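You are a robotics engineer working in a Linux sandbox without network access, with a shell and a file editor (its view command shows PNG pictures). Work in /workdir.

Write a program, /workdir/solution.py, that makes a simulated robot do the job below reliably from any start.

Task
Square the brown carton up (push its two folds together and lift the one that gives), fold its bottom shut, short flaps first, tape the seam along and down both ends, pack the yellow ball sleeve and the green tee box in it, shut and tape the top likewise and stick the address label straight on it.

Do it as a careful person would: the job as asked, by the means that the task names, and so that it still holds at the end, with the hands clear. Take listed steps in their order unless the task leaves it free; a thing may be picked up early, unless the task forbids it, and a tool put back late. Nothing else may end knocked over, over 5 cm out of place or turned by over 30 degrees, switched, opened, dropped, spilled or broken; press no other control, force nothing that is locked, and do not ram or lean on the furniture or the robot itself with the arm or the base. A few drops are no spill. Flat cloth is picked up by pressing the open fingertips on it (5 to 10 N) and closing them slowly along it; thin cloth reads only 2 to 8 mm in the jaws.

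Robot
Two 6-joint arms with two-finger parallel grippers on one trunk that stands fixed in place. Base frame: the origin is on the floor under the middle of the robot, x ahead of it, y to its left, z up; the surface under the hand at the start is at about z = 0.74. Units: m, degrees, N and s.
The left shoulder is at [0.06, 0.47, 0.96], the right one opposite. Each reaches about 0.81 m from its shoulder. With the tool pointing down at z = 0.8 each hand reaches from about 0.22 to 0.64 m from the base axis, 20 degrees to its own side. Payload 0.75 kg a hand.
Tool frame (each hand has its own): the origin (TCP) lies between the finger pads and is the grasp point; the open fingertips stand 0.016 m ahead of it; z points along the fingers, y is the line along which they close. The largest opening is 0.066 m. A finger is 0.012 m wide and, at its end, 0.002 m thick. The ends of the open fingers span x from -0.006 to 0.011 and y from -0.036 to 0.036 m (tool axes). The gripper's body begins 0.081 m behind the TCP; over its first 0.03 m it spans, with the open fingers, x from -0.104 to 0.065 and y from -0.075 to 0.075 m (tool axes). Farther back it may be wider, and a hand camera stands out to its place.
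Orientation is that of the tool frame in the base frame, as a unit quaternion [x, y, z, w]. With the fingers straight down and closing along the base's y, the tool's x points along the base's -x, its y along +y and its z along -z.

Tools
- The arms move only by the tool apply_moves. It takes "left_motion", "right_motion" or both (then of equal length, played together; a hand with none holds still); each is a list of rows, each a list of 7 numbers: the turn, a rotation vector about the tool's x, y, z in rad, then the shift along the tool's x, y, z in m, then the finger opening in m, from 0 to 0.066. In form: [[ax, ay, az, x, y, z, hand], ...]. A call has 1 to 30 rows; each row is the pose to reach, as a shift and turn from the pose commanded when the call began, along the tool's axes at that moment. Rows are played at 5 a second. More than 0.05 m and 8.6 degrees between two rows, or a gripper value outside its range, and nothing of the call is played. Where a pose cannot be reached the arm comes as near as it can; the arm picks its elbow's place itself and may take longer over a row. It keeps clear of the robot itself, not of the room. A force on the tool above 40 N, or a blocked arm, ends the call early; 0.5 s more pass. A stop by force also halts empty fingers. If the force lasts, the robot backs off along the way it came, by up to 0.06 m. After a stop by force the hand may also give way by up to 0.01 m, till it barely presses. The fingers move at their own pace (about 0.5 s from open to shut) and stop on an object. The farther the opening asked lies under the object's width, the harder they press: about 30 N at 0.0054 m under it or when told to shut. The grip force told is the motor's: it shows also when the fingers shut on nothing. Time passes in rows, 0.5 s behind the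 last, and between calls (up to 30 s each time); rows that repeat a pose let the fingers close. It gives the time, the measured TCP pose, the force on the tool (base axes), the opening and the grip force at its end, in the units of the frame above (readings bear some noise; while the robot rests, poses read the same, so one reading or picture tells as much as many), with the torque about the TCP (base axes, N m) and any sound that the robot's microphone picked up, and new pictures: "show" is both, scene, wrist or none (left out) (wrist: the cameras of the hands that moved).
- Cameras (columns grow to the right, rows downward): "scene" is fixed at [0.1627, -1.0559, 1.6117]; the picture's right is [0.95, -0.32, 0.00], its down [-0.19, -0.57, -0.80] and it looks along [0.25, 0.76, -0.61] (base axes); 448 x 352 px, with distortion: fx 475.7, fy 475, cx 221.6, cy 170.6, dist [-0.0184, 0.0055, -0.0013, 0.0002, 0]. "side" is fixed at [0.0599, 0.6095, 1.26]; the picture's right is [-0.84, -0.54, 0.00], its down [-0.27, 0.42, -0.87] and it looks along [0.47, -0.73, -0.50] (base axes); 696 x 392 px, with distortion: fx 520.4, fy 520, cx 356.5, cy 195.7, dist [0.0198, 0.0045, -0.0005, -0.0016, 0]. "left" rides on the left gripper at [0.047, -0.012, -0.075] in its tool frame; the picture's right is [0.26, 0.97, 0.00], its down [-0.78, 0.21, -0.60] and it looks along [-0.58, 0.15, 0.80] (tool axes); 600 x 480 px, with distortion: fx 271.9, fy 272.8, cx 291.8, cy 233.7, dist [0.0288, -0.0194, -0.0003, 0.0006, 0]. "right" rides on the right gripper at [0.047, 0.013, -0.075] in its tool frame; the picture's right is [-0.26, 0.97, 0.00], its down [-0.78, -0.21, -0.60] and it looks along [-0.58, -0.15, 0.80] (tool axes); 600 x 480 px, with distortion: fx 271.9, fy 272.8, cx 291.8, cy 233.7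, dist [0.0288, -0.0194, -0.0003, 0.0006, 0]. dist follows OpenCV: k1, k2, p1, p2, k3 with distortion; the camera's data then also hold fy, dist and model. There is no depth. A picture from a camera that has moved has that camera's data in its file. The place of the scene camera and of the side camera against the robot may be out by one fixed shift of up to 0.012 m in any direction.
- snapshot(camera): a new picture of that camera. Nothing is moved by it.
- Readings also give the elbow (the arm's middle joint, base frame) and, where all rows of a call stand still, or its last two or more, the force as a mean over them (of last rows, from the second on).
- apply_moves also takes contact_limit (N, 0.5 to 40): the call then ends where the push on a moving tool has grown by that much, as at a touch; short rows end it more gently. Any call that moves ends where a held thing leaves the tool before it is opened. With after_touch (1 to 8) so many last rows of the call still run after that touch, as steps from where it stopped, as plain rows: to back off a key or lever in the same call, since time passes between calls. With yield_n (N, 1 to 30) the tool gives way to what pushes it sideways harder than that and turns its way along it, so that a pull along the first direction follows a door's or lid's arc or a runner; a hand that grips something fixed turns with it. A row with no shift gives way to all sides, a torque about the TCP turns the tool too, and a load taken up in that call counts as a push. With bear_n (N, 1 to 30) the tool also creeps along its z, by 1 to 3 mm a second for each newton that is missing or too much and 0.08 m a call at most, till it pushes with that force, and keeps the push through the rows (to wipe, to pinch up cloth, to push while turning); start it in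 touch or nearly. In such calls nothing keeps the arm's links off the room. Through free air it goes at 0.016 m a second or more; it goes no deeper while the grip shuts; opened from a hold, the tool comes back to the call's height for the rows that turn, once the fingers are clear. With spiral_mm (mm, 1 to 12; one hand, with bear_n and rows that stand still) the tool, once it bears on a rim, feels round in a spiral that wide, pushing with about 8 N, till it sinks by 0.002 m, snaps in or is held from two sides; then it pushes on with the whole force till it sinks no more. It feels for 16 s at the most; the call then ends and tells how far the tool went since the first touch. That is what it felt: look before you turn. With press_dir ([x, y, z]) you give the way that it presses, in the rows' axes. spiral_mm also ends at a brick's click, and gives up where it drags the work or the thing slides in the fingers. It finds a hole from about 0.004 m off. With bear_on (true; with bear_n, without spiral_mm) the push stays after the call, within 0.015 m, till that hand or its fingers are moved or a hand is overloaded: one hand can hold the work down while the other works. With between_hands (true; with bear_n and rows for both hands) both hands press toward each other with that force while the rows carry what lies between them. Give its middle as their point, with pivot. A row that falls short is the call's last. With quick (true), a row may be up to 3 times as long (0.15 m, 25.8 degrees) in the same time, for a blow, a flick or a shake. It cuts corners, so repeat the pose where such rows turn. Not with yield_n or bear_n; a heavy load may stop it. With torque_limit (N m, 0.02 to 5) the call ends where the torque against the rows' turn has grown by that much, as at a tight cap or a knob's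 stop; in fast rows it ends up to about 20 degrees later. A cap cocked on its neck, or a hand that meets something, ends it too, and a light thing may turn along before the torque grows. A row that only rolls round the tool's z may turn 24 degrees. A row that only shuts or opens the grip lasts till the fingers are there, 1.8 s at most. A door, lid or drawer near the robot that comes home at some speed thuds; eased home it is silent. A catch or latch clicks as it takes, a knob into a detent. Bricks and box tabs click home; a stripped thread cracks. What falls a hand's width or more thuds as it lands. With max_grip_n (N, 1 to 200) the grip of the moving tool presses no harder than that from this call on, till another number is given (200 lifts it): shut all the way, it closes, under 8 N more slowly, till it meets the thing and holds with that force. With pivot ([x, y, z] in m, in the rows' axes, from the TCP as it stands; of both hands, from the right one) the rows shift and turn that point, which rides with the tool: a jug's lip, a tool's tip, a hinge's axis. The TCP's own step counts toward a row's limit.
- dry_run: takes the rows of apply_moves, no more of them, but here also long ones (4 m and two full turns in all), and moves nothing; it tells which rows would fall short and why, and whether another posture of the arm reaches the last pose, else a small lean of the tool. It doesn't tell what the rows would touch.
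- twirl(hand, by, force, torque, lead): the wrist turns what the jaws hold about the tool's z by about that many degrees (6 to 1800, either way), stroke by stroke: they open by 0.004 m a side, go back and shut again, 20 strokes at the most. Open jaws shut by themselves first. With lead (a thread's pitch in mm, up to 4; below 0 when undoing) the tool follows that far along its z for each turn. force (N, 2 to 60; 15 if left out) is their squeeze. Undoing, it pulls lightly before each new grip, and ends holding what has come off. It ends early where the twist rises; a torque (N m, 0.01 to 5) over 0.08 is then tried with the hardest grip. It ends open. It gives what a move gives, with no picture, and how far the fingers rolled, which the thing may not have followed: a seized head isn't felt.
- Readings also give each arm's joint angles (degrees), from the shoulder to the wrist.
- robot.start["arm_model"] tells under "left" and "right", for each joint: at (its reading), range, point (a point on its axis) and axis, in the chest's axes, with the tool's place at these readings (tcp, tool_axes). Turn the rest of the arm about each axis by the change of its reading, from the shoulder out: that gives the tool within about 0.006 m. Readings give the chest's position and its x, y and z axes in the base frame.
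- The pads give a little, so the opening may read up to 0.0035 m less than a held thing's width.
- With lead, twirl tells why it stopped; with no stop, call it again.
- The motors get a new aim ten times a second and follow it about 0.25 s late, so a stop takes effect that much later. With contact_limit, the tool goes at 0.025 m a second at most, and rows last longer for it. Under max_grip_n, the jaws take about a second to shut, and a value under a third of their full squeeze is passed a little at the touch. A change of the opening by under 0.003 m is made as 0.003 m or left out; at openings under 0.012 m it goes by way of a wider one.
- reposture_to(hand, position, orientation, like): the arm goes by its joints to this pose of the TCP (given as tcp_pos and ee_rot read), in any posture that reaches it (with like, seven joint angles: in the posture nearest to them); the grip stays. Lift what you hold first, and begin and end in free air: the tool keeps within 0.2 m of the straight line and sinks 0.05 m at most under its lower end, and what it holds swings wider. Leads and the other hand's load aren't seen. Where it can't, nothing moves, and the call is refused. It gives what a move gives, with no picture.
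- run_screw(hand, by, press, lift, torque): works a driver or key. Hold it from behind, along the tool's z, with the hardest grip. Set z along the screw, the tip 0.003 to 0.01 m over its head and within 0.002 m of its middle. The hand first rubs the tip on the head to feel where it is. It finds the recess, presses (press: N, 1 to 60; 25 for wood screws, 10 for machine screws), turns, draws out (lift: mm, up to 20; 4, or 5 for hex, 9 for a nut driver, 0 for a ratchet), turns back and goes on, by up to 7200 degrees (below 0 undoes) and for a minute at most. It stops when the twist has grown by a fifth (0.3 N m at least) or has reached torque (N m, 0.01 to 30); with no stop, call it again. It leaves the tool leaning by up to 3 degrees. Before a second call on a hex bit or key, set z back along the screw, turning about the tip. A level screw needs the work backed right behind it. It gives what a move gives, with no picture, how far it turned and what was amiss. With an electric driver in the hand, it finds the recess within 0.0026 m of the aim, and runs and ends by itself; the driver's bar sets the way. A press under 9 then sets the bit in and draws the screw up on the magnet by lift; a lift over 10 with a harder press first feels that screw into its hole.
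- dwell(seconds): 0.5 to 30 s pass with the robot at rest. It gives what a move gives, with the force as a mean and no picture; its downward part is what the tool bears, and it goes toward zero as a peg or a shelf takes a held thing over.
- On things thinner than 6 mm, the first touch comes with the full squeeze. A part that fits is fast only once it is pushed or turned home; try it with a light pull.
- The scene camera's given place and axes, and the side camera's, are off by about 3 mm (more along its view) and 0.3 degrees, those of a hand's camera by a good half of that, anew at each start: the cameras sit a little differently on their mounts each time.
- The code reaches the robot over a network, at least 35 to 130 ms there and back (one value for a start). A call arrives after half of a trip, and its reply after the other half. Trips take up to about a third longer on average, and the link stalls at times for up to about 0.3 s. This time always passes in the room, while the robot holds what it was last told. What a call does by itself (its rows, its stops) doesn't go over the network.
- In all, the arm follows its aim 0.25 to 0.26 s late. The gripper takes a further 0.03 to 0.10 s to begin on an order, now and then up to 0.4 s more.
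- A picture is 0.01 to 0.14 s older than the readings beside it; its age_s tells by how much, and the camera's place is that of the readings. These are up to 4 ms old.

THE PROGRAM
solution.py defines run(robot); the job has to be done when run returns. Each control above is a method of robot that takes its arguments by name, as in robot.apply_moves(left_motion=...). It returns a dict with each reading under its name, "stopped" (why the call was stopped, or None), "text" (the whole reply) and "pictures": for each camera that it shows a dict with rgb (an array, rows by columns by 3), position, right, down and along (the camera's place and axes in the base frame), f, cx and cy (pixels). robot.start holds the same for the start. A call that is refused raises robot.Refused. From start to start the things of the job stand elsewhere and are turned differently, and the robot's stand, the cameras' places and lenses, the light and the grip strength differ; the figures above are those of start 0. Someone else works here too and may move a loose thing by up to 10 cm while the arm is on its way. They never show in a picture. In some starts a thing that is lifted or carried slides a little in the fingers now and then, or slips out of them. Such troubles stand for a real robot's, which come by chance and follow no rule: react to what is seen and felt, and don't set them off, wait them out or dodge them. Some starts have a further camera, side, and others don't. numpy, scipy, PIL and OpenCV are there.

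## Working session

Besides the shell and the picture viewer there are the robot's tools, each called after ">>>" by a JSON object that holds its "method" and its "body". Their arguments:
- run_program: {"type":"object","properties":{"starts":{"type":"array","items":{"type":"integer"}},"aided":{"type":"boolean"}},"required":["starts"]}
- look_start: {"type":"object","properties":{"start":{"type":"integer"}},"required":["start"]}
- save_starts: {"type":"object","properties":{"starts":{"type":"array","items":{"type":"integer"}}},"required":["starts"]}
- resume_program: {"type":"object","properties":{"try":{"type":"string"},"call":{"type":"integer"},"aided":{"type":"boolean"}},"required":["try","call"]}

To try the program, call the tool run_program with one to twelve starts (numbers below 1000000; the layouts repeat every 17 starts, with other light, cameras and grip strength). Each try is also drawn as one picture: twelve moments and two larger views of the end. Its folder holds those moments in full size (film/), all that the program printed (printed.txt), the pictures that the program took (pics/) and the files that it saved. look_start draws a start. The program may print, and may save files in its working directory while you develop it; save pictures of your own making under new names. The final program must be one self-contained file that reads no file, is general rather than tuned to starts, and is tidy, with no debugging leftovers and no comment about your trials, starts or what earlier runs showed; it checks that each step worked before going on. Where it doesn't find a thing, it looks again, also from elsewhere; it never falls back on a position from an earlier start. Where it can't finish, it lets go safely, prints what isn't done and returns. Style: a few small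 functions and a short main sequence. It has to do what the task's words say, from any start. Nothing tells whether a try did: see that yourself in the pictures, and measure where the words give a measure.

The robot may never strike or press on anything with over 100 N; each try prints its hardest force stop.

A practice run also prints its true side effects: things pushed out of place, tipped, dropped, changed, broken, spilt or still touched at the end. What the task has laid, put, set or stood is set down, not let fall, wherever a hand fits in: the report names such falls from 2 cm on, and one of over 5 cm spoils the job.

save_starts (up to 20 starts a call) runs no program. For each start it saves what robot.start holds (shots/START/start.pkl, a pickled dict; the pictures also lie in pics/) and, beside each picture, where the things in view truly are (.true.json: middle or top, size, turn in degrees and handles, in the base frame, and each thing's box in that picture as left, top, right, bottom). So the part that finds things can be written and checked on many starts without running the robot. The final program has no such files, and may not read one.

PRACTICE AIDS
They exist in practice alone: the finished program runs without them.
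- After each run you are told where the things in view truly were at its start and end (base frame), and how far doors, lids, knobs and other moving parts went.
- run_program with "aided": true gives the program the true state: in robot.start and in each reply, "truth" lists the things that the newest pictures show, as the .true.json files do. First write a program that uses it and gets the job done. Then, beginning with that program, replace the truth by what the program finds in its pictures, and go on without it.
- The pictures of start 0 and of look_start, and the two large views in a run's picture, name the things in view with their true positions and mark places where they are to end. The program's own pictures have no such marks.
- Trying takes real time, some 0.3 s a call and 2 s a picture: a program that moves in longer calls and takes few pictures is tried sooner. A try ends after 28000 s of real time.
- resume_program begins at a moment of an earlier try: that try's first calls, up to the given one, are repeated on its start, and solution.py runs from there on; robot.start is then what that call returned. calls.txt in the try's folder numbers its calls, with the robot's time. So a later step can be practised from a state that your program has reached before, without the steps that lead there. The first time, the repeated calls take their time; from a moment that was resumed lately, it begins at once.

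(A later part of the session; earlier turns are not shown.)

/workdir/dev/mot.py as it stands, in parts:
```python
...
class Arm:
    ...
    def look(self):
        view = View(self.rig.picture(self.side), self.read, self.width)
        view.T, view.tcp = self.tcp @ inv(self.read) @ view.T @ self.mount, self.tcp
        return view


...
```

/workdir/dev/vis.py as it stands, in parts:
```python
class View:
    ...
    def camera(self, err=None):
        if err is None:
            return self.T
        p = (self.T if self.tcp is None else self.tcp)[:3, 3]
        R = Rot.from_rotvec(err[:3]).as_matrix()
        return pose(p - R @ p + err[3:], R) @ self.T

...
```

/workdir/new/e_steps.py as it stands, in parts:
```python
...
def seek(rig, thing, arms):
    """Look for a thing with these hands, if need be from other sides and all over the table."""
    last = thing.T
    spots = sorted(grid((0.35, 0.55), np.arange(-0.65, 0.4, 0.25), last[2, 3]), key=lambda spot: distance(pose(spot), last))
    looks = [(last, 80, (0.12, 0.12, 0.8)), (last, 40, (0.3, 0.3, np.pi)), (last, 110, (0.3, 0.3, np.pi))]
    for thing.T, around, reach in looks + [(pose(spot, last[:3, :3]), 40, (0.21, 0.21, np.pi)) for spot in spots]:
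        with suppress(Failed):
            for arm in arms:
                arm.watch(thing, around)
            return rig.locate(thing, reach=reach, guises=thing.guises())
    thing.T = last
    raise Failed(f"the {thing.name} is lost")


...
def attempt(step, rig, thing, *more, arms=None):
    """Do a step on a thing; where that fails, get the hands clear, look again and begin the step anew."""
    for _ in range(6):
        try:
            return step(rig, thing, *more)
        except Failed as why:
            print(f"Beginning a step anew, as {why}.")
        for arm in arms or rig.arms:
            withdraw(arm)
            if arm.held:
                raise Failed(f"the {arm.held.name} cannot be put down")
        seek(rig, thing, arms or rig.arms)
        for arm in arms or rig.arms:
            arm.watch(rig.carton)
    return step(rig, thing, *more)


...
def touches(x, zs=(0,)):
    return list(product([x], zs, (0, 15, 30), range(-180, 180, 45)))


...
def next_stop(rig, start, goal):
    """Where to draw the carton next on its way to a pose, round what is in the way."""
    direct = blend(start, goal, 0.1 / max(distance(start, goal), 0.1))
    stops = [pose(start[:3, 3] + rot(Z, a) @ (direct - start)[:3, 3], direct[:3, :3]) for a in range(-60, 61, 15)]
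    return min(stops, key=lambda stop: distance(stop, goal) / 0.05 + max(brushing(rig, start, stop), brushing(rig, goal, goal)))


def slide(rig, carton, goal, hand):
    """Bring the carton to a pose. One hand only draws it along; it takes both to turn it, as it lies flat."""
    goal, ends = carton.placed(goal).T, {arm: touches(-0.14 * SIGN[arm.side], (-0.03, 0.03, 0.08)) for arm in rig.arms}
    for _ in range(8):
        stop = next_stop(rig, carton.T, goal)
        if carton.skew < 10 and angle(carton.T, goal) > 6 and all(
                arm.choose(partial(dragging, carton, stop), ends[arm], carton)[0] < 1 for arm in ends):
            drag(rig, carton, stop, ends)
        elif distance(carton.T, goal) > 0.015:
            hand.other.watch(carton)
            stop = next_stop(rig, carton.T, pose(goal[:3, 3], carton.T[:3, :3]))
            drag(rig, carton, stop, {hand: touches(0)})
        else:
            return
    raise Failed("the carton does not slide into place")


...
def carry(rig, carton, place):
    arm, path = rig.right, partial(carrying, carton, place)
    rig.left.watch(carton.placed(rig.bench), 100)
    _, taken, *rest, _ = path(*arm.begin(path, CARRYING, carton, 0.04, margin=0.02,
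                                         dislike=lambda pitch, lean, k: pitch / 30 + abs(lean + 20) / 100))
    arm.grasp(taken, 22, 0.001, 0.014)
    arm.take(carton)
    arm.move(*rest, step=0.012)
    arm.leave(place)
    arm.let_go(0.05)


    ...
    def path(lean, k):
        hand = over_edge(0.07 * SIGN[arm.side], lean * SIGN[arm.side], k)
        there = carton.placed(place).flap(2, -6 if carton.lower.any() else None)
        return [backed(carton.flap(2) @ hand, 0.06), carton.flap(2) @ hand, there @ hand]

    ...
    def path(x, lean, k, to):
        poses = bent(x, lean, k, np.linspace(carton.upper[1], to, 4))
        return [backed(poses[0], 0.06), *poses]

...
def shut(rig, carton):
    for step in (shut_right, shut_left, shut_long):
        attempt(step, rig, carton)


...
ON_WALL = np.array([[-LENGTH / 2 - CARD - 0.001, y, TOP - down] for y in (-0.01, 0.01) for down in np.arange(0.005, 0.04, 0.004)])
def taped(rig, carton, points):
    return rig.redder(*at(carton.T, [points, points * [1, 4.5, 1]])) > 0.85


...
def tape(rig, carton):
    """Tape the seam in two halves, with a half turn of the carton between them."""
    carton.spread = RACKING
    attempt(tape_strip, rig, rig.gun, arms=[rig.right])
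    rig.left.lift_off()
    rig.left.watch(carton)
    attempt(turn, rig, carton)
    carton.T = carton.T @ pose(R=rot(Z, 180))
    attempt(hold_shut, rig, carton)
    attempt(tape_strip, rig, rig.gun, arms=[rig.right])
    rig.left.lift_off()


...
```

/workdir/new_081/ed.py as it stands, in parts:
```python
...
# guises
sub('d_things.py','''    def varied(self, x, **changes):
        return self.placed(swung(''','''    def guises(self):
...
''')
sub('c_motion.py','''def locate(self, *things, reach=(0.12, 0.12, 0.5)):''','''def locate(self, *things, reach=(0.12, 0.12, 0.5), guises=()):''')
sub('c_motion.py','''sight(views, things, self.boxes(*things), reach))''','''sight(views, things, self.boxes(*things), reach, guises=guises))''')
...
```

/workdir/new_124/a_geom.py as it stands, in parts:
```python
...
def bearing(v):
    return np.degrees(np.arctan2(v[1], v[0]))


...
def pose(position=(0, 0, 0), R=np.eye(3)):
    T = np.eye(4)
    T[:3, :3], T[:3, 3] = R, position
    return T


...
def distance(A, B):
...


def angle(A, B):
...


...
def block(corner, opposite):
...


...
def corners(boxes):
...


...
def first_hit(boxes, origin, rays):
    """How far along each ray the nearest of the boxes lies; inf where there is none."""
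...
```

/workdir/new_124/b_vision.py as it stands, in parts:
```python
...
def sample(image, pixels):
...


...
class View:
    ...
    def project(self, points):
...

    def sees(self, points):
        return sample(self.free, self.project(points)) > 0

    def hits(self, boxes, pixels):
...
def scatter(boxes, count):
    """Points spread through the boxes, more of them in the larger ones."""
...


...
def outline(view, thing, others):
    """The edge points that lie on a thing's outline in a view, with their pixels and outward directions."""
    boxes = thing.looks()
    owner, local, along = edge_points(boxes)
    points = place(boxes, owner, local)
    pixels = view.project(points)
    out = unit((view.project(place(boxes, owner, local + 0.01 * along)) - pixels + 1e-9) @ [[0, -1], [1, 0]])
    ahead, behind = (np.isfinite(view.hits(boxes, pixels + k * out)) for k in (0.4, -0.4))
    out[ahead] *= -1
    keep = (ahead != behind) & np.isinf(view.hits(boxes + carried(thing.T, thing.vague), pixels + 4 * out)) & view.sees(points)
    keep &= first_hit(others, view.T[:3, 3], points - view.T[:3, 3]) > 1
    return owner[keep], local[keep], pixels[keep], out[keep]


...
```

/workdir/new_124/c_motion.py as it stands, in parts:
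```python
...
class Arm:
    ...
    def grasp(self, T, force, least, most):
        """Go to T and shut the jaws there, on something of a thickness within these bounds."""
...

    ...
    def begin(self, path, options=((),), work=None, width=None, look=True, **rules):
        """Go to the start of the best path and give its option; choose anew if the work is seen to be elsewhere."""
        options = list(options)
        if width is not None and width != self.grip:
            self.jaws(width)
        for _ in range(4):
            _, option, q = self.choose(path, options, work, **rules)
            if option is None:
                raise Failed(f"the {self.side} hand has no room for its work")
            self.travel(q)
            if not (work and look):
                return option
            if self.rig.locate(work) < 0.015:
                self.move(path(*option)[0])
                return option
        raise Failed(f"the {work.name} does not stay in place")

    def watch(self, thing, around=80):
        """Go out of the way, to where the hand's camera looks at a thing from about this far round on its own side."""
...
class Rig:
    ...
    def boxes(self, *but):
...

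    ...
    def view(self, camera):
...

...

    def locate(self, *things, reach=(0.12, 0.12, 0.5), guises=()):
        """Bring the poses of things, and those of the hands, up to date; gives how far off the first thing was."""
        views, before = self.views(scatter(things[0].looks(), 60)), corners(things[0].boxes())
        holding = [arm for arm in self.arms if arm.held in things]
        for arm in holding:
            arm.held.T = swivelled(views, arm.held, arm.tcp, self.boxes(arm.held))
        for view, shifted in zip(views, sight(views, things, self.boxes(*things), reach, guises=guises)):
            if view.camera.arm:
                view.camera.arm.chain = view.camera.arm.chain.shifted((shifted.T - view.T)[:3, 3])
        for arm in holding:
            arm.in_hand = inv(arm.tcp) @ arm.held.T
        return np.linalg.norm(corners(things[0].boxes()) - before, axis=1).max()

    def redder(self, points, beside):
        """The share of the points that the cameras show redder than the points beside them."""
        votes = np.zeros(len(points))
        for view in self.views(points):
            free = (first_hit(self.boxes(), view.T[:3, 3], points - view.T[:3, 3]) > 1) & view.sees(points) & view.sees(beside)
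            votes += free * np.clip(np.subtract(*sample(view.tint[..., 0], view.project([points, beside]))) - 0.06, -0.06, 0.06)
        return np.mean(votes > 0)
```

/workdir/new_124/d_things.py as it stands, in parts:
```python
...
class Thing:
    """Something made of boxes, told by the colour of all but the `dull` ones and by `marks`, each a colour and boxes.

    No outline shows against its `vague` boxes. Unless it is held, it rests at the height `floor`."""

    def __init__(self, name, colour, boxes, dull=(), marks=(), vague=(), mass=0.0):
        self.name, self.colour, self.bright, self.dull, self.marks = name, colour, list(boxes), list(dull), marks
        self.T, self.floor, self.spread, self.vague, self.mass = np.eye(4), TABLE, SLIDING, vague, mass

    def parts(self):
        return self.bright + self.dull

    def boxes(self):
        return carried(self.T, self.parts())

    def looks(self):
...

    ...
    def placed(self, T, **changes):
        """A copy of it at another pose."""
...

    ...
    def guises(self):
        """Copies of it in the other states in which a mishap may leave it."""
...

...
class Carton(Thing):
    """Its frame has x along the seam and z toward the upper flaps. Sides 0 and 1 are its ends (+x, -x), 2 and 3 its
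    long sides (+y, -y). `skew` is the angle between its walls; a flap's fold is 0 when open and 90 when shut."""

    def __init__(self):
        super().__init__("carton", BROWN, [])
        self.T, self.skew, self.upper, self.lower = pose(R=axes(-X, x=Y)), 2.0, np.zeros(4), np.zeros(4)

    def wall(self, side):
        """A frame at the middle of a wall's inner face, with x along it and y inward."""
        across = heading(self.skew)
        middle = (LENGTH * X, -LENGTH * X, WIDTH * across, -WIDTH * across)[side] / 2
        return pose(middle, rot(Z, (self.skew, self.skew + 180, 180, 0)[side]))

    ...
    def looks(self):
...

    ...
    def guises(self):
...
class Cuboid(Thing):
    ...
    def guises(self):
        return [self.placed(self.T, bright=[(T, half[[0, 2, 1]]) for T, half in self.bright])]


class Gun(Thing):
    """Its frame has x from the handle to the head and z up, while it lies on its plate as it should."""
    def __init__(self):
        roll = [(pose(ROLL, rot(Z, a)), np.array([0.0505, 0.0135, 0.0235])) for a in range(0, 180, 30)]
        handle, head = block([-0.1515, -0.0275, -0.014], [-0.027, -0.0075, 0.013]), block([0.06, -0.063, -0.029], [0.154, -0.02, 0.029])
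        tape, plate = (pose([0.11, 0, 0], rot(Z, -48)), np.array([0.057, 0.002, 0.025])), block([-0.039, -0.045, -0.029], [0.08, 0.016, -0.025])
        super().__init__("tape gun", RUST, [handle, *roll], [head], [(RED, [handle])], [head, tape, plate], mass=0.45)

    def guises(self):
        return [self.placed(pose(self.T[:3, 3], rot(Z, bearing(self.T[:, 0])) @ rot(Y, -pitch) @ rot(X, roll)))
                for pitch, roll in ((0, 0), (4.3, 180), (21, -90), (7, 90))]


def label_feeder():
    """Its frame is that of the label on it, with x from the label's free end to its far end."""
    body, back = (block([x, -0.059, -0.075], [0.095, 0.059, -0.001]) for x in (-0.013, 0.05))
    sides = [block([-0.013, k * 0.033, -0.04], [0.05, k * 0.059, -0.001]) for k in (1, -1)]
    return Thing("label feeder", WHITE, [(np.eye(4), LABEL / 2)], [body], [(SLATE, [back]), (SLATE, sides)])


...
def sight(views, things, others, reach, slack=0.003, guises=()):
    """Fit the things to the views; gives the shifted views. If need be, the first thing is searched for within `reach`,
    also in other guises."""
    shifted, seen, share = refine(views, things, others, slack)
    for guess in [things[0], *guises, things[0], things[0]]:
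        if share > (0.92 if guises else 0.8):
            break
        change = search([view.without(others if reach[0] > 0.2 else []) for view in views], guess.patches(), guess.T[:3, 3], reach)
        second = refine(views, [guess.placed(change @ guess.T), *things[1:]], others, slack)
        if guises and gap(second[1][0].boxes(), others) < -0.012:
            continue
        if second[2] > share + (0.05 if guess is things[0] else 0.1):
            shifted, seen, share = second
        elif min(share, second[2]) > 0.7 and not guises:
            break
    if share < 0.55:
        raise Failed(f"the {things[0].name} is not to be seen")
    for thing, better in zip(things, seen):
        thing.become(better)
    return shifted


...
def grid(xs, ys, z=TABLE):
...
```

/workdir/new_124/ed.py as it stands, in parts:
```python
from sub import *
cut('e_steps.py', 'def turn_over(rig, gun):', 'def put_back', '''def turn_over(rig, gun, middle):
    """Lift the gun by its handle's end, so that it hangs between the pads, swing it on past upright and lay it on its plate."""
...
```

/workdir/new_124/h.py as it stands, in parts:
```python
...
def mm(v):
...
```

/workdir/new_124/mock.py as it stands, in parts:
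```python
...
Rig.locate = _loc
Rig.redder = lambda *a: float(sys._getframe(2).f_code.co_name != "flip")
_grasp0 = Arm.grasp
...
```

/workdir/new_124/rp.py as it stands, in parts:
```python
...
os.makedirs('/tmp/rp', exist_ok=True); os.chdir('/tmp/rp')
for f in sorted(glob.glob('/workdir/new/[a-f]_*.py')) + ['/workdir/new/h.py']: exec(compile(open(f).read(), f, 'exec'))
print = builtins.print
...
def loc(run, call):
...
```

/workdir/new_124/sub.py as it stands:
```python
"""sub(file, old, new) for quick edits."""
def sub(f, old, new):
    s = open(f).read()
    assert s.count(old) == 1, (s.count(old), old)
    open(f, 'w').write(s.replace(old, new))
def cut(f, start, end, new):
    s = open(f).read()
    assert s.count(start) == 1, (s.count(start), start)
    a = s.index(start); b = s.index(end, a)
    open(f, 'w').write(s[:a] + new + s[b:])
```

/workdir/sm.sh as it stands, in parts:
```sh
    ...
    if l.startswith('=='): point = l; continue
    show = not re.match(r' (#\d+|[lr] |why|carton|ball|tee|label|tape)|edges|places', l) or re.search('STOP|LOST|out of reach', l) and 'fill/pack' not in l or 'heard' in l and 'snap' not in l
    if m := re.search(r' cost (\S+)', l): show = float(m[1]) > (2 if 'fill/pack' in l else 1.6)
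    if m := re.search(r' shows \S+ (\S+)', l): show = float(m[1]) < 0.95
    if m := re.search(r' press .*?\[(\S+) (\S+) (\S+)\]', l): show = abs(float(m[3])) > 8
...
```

```bash
cd /workdir/new; grep -n '^LABEL' d_things.py; cat > /tmp/e.py <<'EOF'
import sys; sys.path.insert(0, '/workdir/new')
from sub import *
f = 'd_things.py'
sub(f, '''        return [self.placed(self.T, bright=[(T, half[[0, 2, 1]]) for T, half in self.bright])]
''', '''        return [self.placed(self.T, floor=floor, bright=[(T, half[order]) for T, half in self.bright])
                for floor in (TABLE, TABLE + FEEDER_HEIGHT) for order in ([0, 1, 2], [0, 2, 1])]
''')
sub(f, "block([x, -0.059, -0.075], [0.095, 0.059, -0.001])", "block([x, -0.059, -FEEDER_HEIGHT], [0.095, 0.059, -0.001])")
sub(f, "\nLABEL = ", "\nFEEDER_HEIGHT = 0.075\nLABEL = ")
sub(f, '''block([0.06, -0.063, -0.029], [0.154, -0.02, 0.029])
''', '''block([0.06, -0.063, -0.029], [0.154, -0.044, 0.029])
''')
sub(f, "(pose([0.11, 0, 0], rot(Z, -48)), np.array([0.057, 0.002, 0.025]))", "(pose([0.099, -0.01, 0], rot(Z, -48)), np.array([0.057, 0.017, 0.027]))")
sub(f, "(21, -90), (7, 90))]", "(21, -90), (7, 90), (-48, -90))]")
sub(f, "    if share < 0.55:\n", "    if share < (0.65 if guises else 0.55):\n")
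f = 'b_vision.py'
sub(f, '''    def sees(self, points):
        return sample(self.free, self.project(points)) > 0
''', '''    def sees(self, points, past=()):
        """Which of the points are in the picture, and not hidden by the robot or by the boxes that it looks past."""
        return (sample(self.free, self.project(points)) > 0) & (first_hit(past, self.T[:3, 3], points - self.T[:3, 3]) > 1)
''')
sub(f, ''' & view.sees(points)
    keep &= first_hit(others, view.T[:3, 3], points - view.T[:3, 3]) > 1
''', ''' & view.sees(points, others)
''')
f = 'c_motion.py'
sub(f, "free = (first_hit(self.boxes(), view.T[:3, 3], points - view.T[:3, 3]) > 1) & view.sees(points) & view.sees(beside)", "free = view.sees(points, self.boxes()) & view.sees(beside)")
sub(f, "            if not (work and look):\n", "            if not (work and look and self.rig.in_view(work)):\n")
sub(f, '''    def locate(self, *things''', '''    def in_view(self, thing):
        points = scatter(thing.looks(), 60)
        return sum(self.view(camera).sees(points, self.boxes(thing)).mean() for camera in self.cameras) > 0.3

    def locate(self, *things''')
f = 'e_steps.py'
sub(f, "arm.grasp(taken, 22, 0.001, 0.014)", "arm.grasp(taken, 22, 0.001, 0.02)")
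cut(f, '    goal, ends = carton.placed(goal).T, {', '        if carton.skew < 10 and angle', '''    def over_table(x):
        return touches(x, [z for z in (-0.03, 0.03, 0.08) if min(at(T, [x, 0, z])[0] for T in (carton.T, stop)) > rig.near_edge + 0.015])

    goal = carton.placed(goal).T
    for _ in range(8):
        stop = next_stop(rig, carton.T, goal)
        ends = {arm: over_table(-0.14 * SIGN[arm.side]) for arm in rig.arms}
''')
EOF
python3 /tmp/e.py; grep -n '\.sees(' *.py | grep -v '^[htrx]' | cut -c1-140; cat > t1.py <<'EOF'
exec(open('/workdir/new/rp.py').read())
import time
for run, c in [('124_start107', 710), ('124_start107', 716), ('124_start106', 758), ('124_start106', 779), ('124_start104', 734), ('124_start104', 741), ('124_start104', 748), ('124_start108', 945), ('124_start108', 959), ('124_start108', 966)]:
    rig, views, things, k = loc(run, c)
    if things[0].name == 'tape gun': things[0].dull = Gun().dull
    t0 = time.time(); start = things[0].T[:3, 3]
    _refine = refine; shares = []
    def refine(*a):
        o = _refine(*a); shares.append(round(o[2], 2)); return o
    try: sight(views, things, rig.boxes(*things), k['reach'], guises=things[0].guises())
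    except Failed as e: print('LOST', end=' ')
    refine = _refine
    print(run, c, [v.camera.name for v in views], k['reach'][0], mm(start), *shares, mm(things[0].T[:3, 3]), '%.0f' % bearing(things[0].T[:3, 0]), things[0].T[2, :3].round(2), '%.0fs' % (time.time() - t0))
EOF
python3 t1.py
```

```text
14:LABEL = np.array([0.095, 0.06, 0.0004])
b_vision.py:175:    keep = (ahead != behind) & np.isinf(view.hits(boxes + carried(thing.T, thing.vague), pixels + 4 * out)) & view.sees(poin
c_motion.py:334:        return [self.shoot(view) for view in map(self.view, self.cameras) if view.sees(points).mean() > 0.15]
c_motion.py:338:        return sum(self.view(camera).sees(points, self.boxes(thing)).mean() for camera in self.cameras) > 0.3
c_motion.py:357:            free = view.sees(points, self.boxes()) & view.sees(beside)
d_things.py:277:    tints = np.vstack([sample(view.tint, view.project(top))[view.sees(top)] for view in own])
d_things.py:297:        return (np.minimum(near, np.minimum(far, 0.08)) * view.sees(lines)).sum(1)
LOST 124_start107 710 ['right', 'left', 'side'] 0.12 [434 -418 769] 0.18 0.16 0.13 0.34 0.12 0.21 0.28 0.12 0.13 [434 -418 769] -6 [0. 0. 1.] 3s
124_start107 716 ['scene', 'right', 'left', 'side'] 0.3 [434 -418 769] 0.11 0.24 0.24 0.31 0.18 0.2 0.91 0.31 0.22 [404 -457 825] 134 [-0.74 -0.67  0.  ] 4s
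LOST 124_start106 758 ['scene', 'right', 'left', 'side'] 0.12 [464 -311 769] 0.09 0.21 0.19 0.13 0.26 0.57 0.4 0.18 0.19 [464 -311 769] 4 [0. 0. 1.] 4s
124_start106 779 ['scene', 'right', 'left', 'side'] 0.12 [570 -556 769] 0.37 0.3 0.3 0.48 0.89 0.48 0.02 0.31 0.31 [559 -561 787] 11 [ 0.36 -0.93  0.  ] 4s
LOST 124_start104 734 ['scene', 'right', 'left', 'side'] 0.12 [407 -227 769] 0.0 0.05 0.06 0.02 0.04 0.0 0.0 0.17 0.15 [407 -227 769] 6 [0. 0. 1.] 4s
LOST 124_start104 741 ['scene', 'right', 'left', 'side'] 0.3 [407 -227 769] 0.0 0.13 0.1 0.17 0.33 0.03 0.6 0.03 0.57 [407 -227 769] 6 [0. 0. 1.] 4s
124_start104 748 ['scene', 'right', 'left', 'side'] 0.3 [407 -227 769] 0.0 0.11 0.0 0.15 0.29 0.66 0.53 0.13 0.0 [374 -500 795] 166 [0.12 0.99 0.  ] 4s
124_start108 945 ['right', 'left', 'side'] 0.12 [563 138 755] 0.0 0.57 0.62 0.25 0.97 [634 -49 830] -147 [0. 0. 1.] 1s
124_start108 959 ['right', 'left', 'side'] 0.12 [752 127 755] 0.31 0.11 0.13 0.17 1.0 [635 -49 830] -147 [0. 0. 1.] 1s
124_start108 966 ['scene', 'right', 'left', 'side'] 0.3 [752 127 755] 0.18 0.17 0.36 0.38 0.96 [635 -48 830] 33 [0. 0. 1.] 2s
```

```bash
cd /workdir/new; cat > /tmp/e.py <<'EOF'
import sys; sys.path.insert(0, '/workdir/new')
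from sub import *
f = 'd_things.py'
sub(f, '''it rests at the height `floor`."""
''', '''it rests at the height `floor`."""

    tumble = np.pi  # how far a mishap may turn it
''')
sub(f, '''a flap's fold is 0 when open and 90 when shut."""
''', '''a flap's fold is 0 when open and 90 when shut."""

    tumble = 0.8
''')
f = 'e_steps.py'
cut(f, '    last = thing.T\n    spots = sorted', '    thing.T = last\n', '''    def look(around, reach):
        for arm in arms:
            arm.watch(thing, around)
        return rig.locate(thing, reach=(reach, reach, thing.tumble), guises=thing.guises())

    last = thing.T
    spots = sorted(grid((0.35, 0.55), np.arange(-0.65, 0.4, 0.25), last[2, 3]), key=lambda spot: distance(pose(spot), last))
    for thing.T, *how in [(last, 80, 0.15), (last, 40, 0.3), (last, 110, 0.4)] + [(pose(spot, last[:3, :3]), 40, 0.21) for spot in spots]:
        with suppress(Failed):
            if look(*how) > 0.12:
                look(60, 0.1)
            return
''')
EOF
python3 /tmp/e.py; sed -n '/^def squeezing(/,/^def hold_shut/p; /^def flipping(/,/^def picking/p' e_steps.py; (NOISE=1 timeout 560 python3 mock.py 15 6 5 1 2>&1 | cut -c1-170 | grep -v '^places\|cost 1\.[1-4]\|why')
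```

```text
def squeezing(way, hold, *grip):
    """A hand's path to a carton, along a way with it and off again; `hold` gives its pose on it at a step of the way."""
    stages = [(0, 0.05), (0, 0.015), *[(step, 0) for step in range(len(way))], (-1, 0.015), (-1, 0.05)]
    return [way[step] @ hold(step, *grip, off) for step, off in stages]


def squeezing_cost(rig, way, holds, grips, dislike):
    return sum(arm.choose(partial(squeezing, way(), hold), grips, rig.carton, arm.obstacles(rig.carton), dislike)[0]
               for arm, hold in zip(rig.arms, holds))


def squeeze(rig, carton, force, way, holds, grips, dislike):
    """Squeeze the carton between the hands and lead it along way()."""
    chosen = [arm.begin(lambda *grip: squeezing(way(), hold, *grip), grips, carton, OPEN, boxes=arm.obstacles(carton), dislike=dislike)
              for arm, hold in zip(rig.arms, holds)]

    def hands(step, off):
        return [carton.T @ hold(step, *grip, off) for hold, grip in zip(holds, chosen)]

    rig.together(hands(0, 0.05), hands(0, 0.015), step=0.01)
    if strayed(rig, carton) > 0.015:
        raise Failed("the carton has moved")
    rig.together(hands(0, 0.004), step=0.01)
    for step, carton.T in [(0, carton.T), *enumerate(way())]:
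        left, right = hands(step, 0)
        rig.right.push = force * unit((at(left, 0.016 * Z) - at(right, 0.016 * Z)) * [1, 1, 0])
        rig.left.push = -rig.right.push
        rig.together((left, right), step=0.012, turn=4)
    rig.left.push = rig.right.push = np.zeros(3)
    rig.together(hands(-1, 0.015), step=0.003)
    rig.together(hands(-1, 0.05), step=0.01)


def at_corner(out, _, roll, lean, k, off):
    """The open fingertips astride one of the carton's upright edges; `out` is the level way out of that corner."""
    R = rot(out, roll) @ axes(tilt(-out, 90 - lean), y=k * np.cross(Z, out))
    inward = OPEN / 2 * np.cos(np.radians(roll)) - 0.007 * np.sin(np.radians(lean))
    corner = np.sign(out) * [LENGTH / 2 + CARD, WIDTH / 2 + CARD, 0] + (HEIGHT / 2 - 0.016 - OPEN / 2 * abs(R[2, 1])) * Z
    return tool(corner + (min(off, 0.015) - inward) * out + max(off - 0.015, 0) * Z, R[:, 2], y=R[:, 1])


def turn(rig, carton):
    """Give the shut carton half a turn on the bench, in two strokes, each time by two opposite corners."""
    grips, goal = list(product(range(-45, 46, 15), (35, 50, 62, 72), (1, -1))), carton.placed(swung(rig.bench, rot(Z, 180))).T
    stops = [moved(swung(goal, rot(Z, -rest)), shift) for rest in (70, 90) for shift in grid((0, -0.025, -0.05), (-0.03, 0, 0.03), 0)]

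    def dislike(roll, lean, k):
        return abs(roll) / 200 + abs(lean - 45) / 100

    def way(start, end):
        return [blend(start, end, s) for s in np.linspace(0, 1, 5)]

    def holds(start, end):
        out = max(map(heading, (45, 135, 225, 315)), key=lambda corner: blend(start, end, 0.5)[1, :3] @ corner)
        return partial(at_corner, out), partial(at_corner, -out)

    def cost(*stroke):
        return brushing(rig, *stroke) + squeezing_cost(rig, partial(way, *stroke), holds(*stroke), grips, dislike)

    for _ in range(4):
        if angle(carton.T, goal) < 12:
            return
        stop = goal if angle(carton.T, goal) < 110 else min(
            stops, key=lambda T: cost(carton.T, T) + cost(T, goal) + lacking(T[0, 3] - rig.near_edge - 0.04, 0.04))
        squeeze(rig, carton, 6, lambda: way(carton.T, stop), holds(carton.T, stop), grips, dislike)
        seek(rig, carton, rig.arms)
    raise Failed("the carton does not turn")


def hold_shut(rig, carton):
def flipping(carton, place):
    """How to squeeze the carton so as to turn it over about its seam: the way, the holds, the grips and their dislike."""
    turns = np.linspace(0, 180, 7)
    leans = 11 * np.cos(np.radians(np.r_[0, turns, 180]))

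    def way():
        over = [swung(place, rot(Y, a)) for a in turns]
        return [carton.T, *[moved(T, 0.195 * Z) for T in over], moved(over[-1], (TOP - 0.002) * Z)]

    def on_wall(side, step, roll, k, off):
        tip = np.array([0, -CARD - off - 0.007 * abs(np.sin(np.radians(leans[step]))), 0])
        return carton.wall(side) @ pose(-0.008 * Z, rot(Y, roll)) @ tool(tip, rot(X, -leans[step]) @ Y, y=k * X)

    holds = partial(on_wall, 0), partial(on_wall, 1)
    return way, holds, list(product(range(-30, 31, 10), (1, -1))), lambda roll, k: abs(roll) / 60


def flip(rig, carton):
    unturned = carton.placed(carton.T)
    squeeze(rig, carton, 10, *flipping(carton, rig.bench))
    carton.become(carton.placed(rig.bench, skew=90.0, upper=np.zeros(4), lower=np.full(4, 90.0), spread=FLAPPING * (np.arange(11) != 6)))
    seek(rig, carton, rig.arms)
    if taped(rig, unturned.placed(carton.T), ON_SEAM):
        carton.become(unturned.placed(carton.T))
        raise Failed("the taped side is still up")


# ---------------------------------------------------------------- the goods

def picking(thing, along, lean, turn_by, depth=0.016):
--- layout 15
  l park/pick cost 1.59 (-0.5 30 180 0.02) [ 40  58  47  31  70 -84]
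  r stand_up/carry cost 2.04 (22 -35 1) [  76   12  142 -131   53   83]
DONE #627 t=1094 cpu=75
--- layout 6
  l park/pick cost 1.75 (-0.5 45 0 0.02) [  32   52   65   51   64 -103]
  detour with gun put_back/put_down 2
  detour with gun put_back/put_down 2
  detour with gun put_back/put_down 2
DONE #632 t=1099 cpu=88
--- layout 5
  l slide/drag cost 1.57 (0.14 0.08 30 -135) [ 57  56  49  31  71 -88]
DONE #615 t=1075 cpu=77
--- layout 1
DONE #636 t=1127 cpu=85
```

```bash
cd /workdir/new; cat > /tmp/e.py <<'EOF'
import sys; sys.path.insert(0, '/workdir/new')
from sub import *
sub('d_things.py', "    tumble = 0.8\n", "    tumble = np.pi / 2\n")
f = 'e_steps.py'
sub(f, '''    for _ in range(4):
        if angle(carton.T, goal) < 12:
            return
''', '''    for _ in range(6):
        if angle(carton.T, goal) < 12:
            carton.T = carton.T @ pose(R=rot(Z, 180))
            if not taped(rig, carton, ON_WALL):
                return
''')
sub(f, '''    attempt(turn, rig, carton)
    carton.T = carton.T @ pose(R=rot(Z, 180))
''', '''    attempt(turn, rig, carton)
''')
sub(f, '''"""Give the shut carton half a turn on the bench, in two strokes, each time by two opposite corners."""''',
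 '''"""Turn the carton's bare end to the right, in two strokes, each time by two opposite corners."""''')
sub('mock.py', '''!= "flip")''', '''not in ("flip", "turn"))''')
EOF
python3 /tmp/e.py; sed -i 's/show = float(m\[1\]) < 0.95/show = float(m[1]) > 0.5 if re.search("flip|turn", l) else float(m[1]) < 0.95/; s/ or .label_carton. in l$/ or "label_carton label" in l/' ../sm.sh; sed -i "s/and 'fill\/pack' not in l or/and 'fill\/pack' not in l and 'pinch_short stopped' not in l or/" ../sm.sh; python3 mock.py 3 | cut -c1-150; python3 mk.py
```

```text
--- layout 3
places [410 -40] [410 30] [420 -95] 100 [490 340] 180 [550 250] 0
DONE #623 t=1081 cpu=79
```

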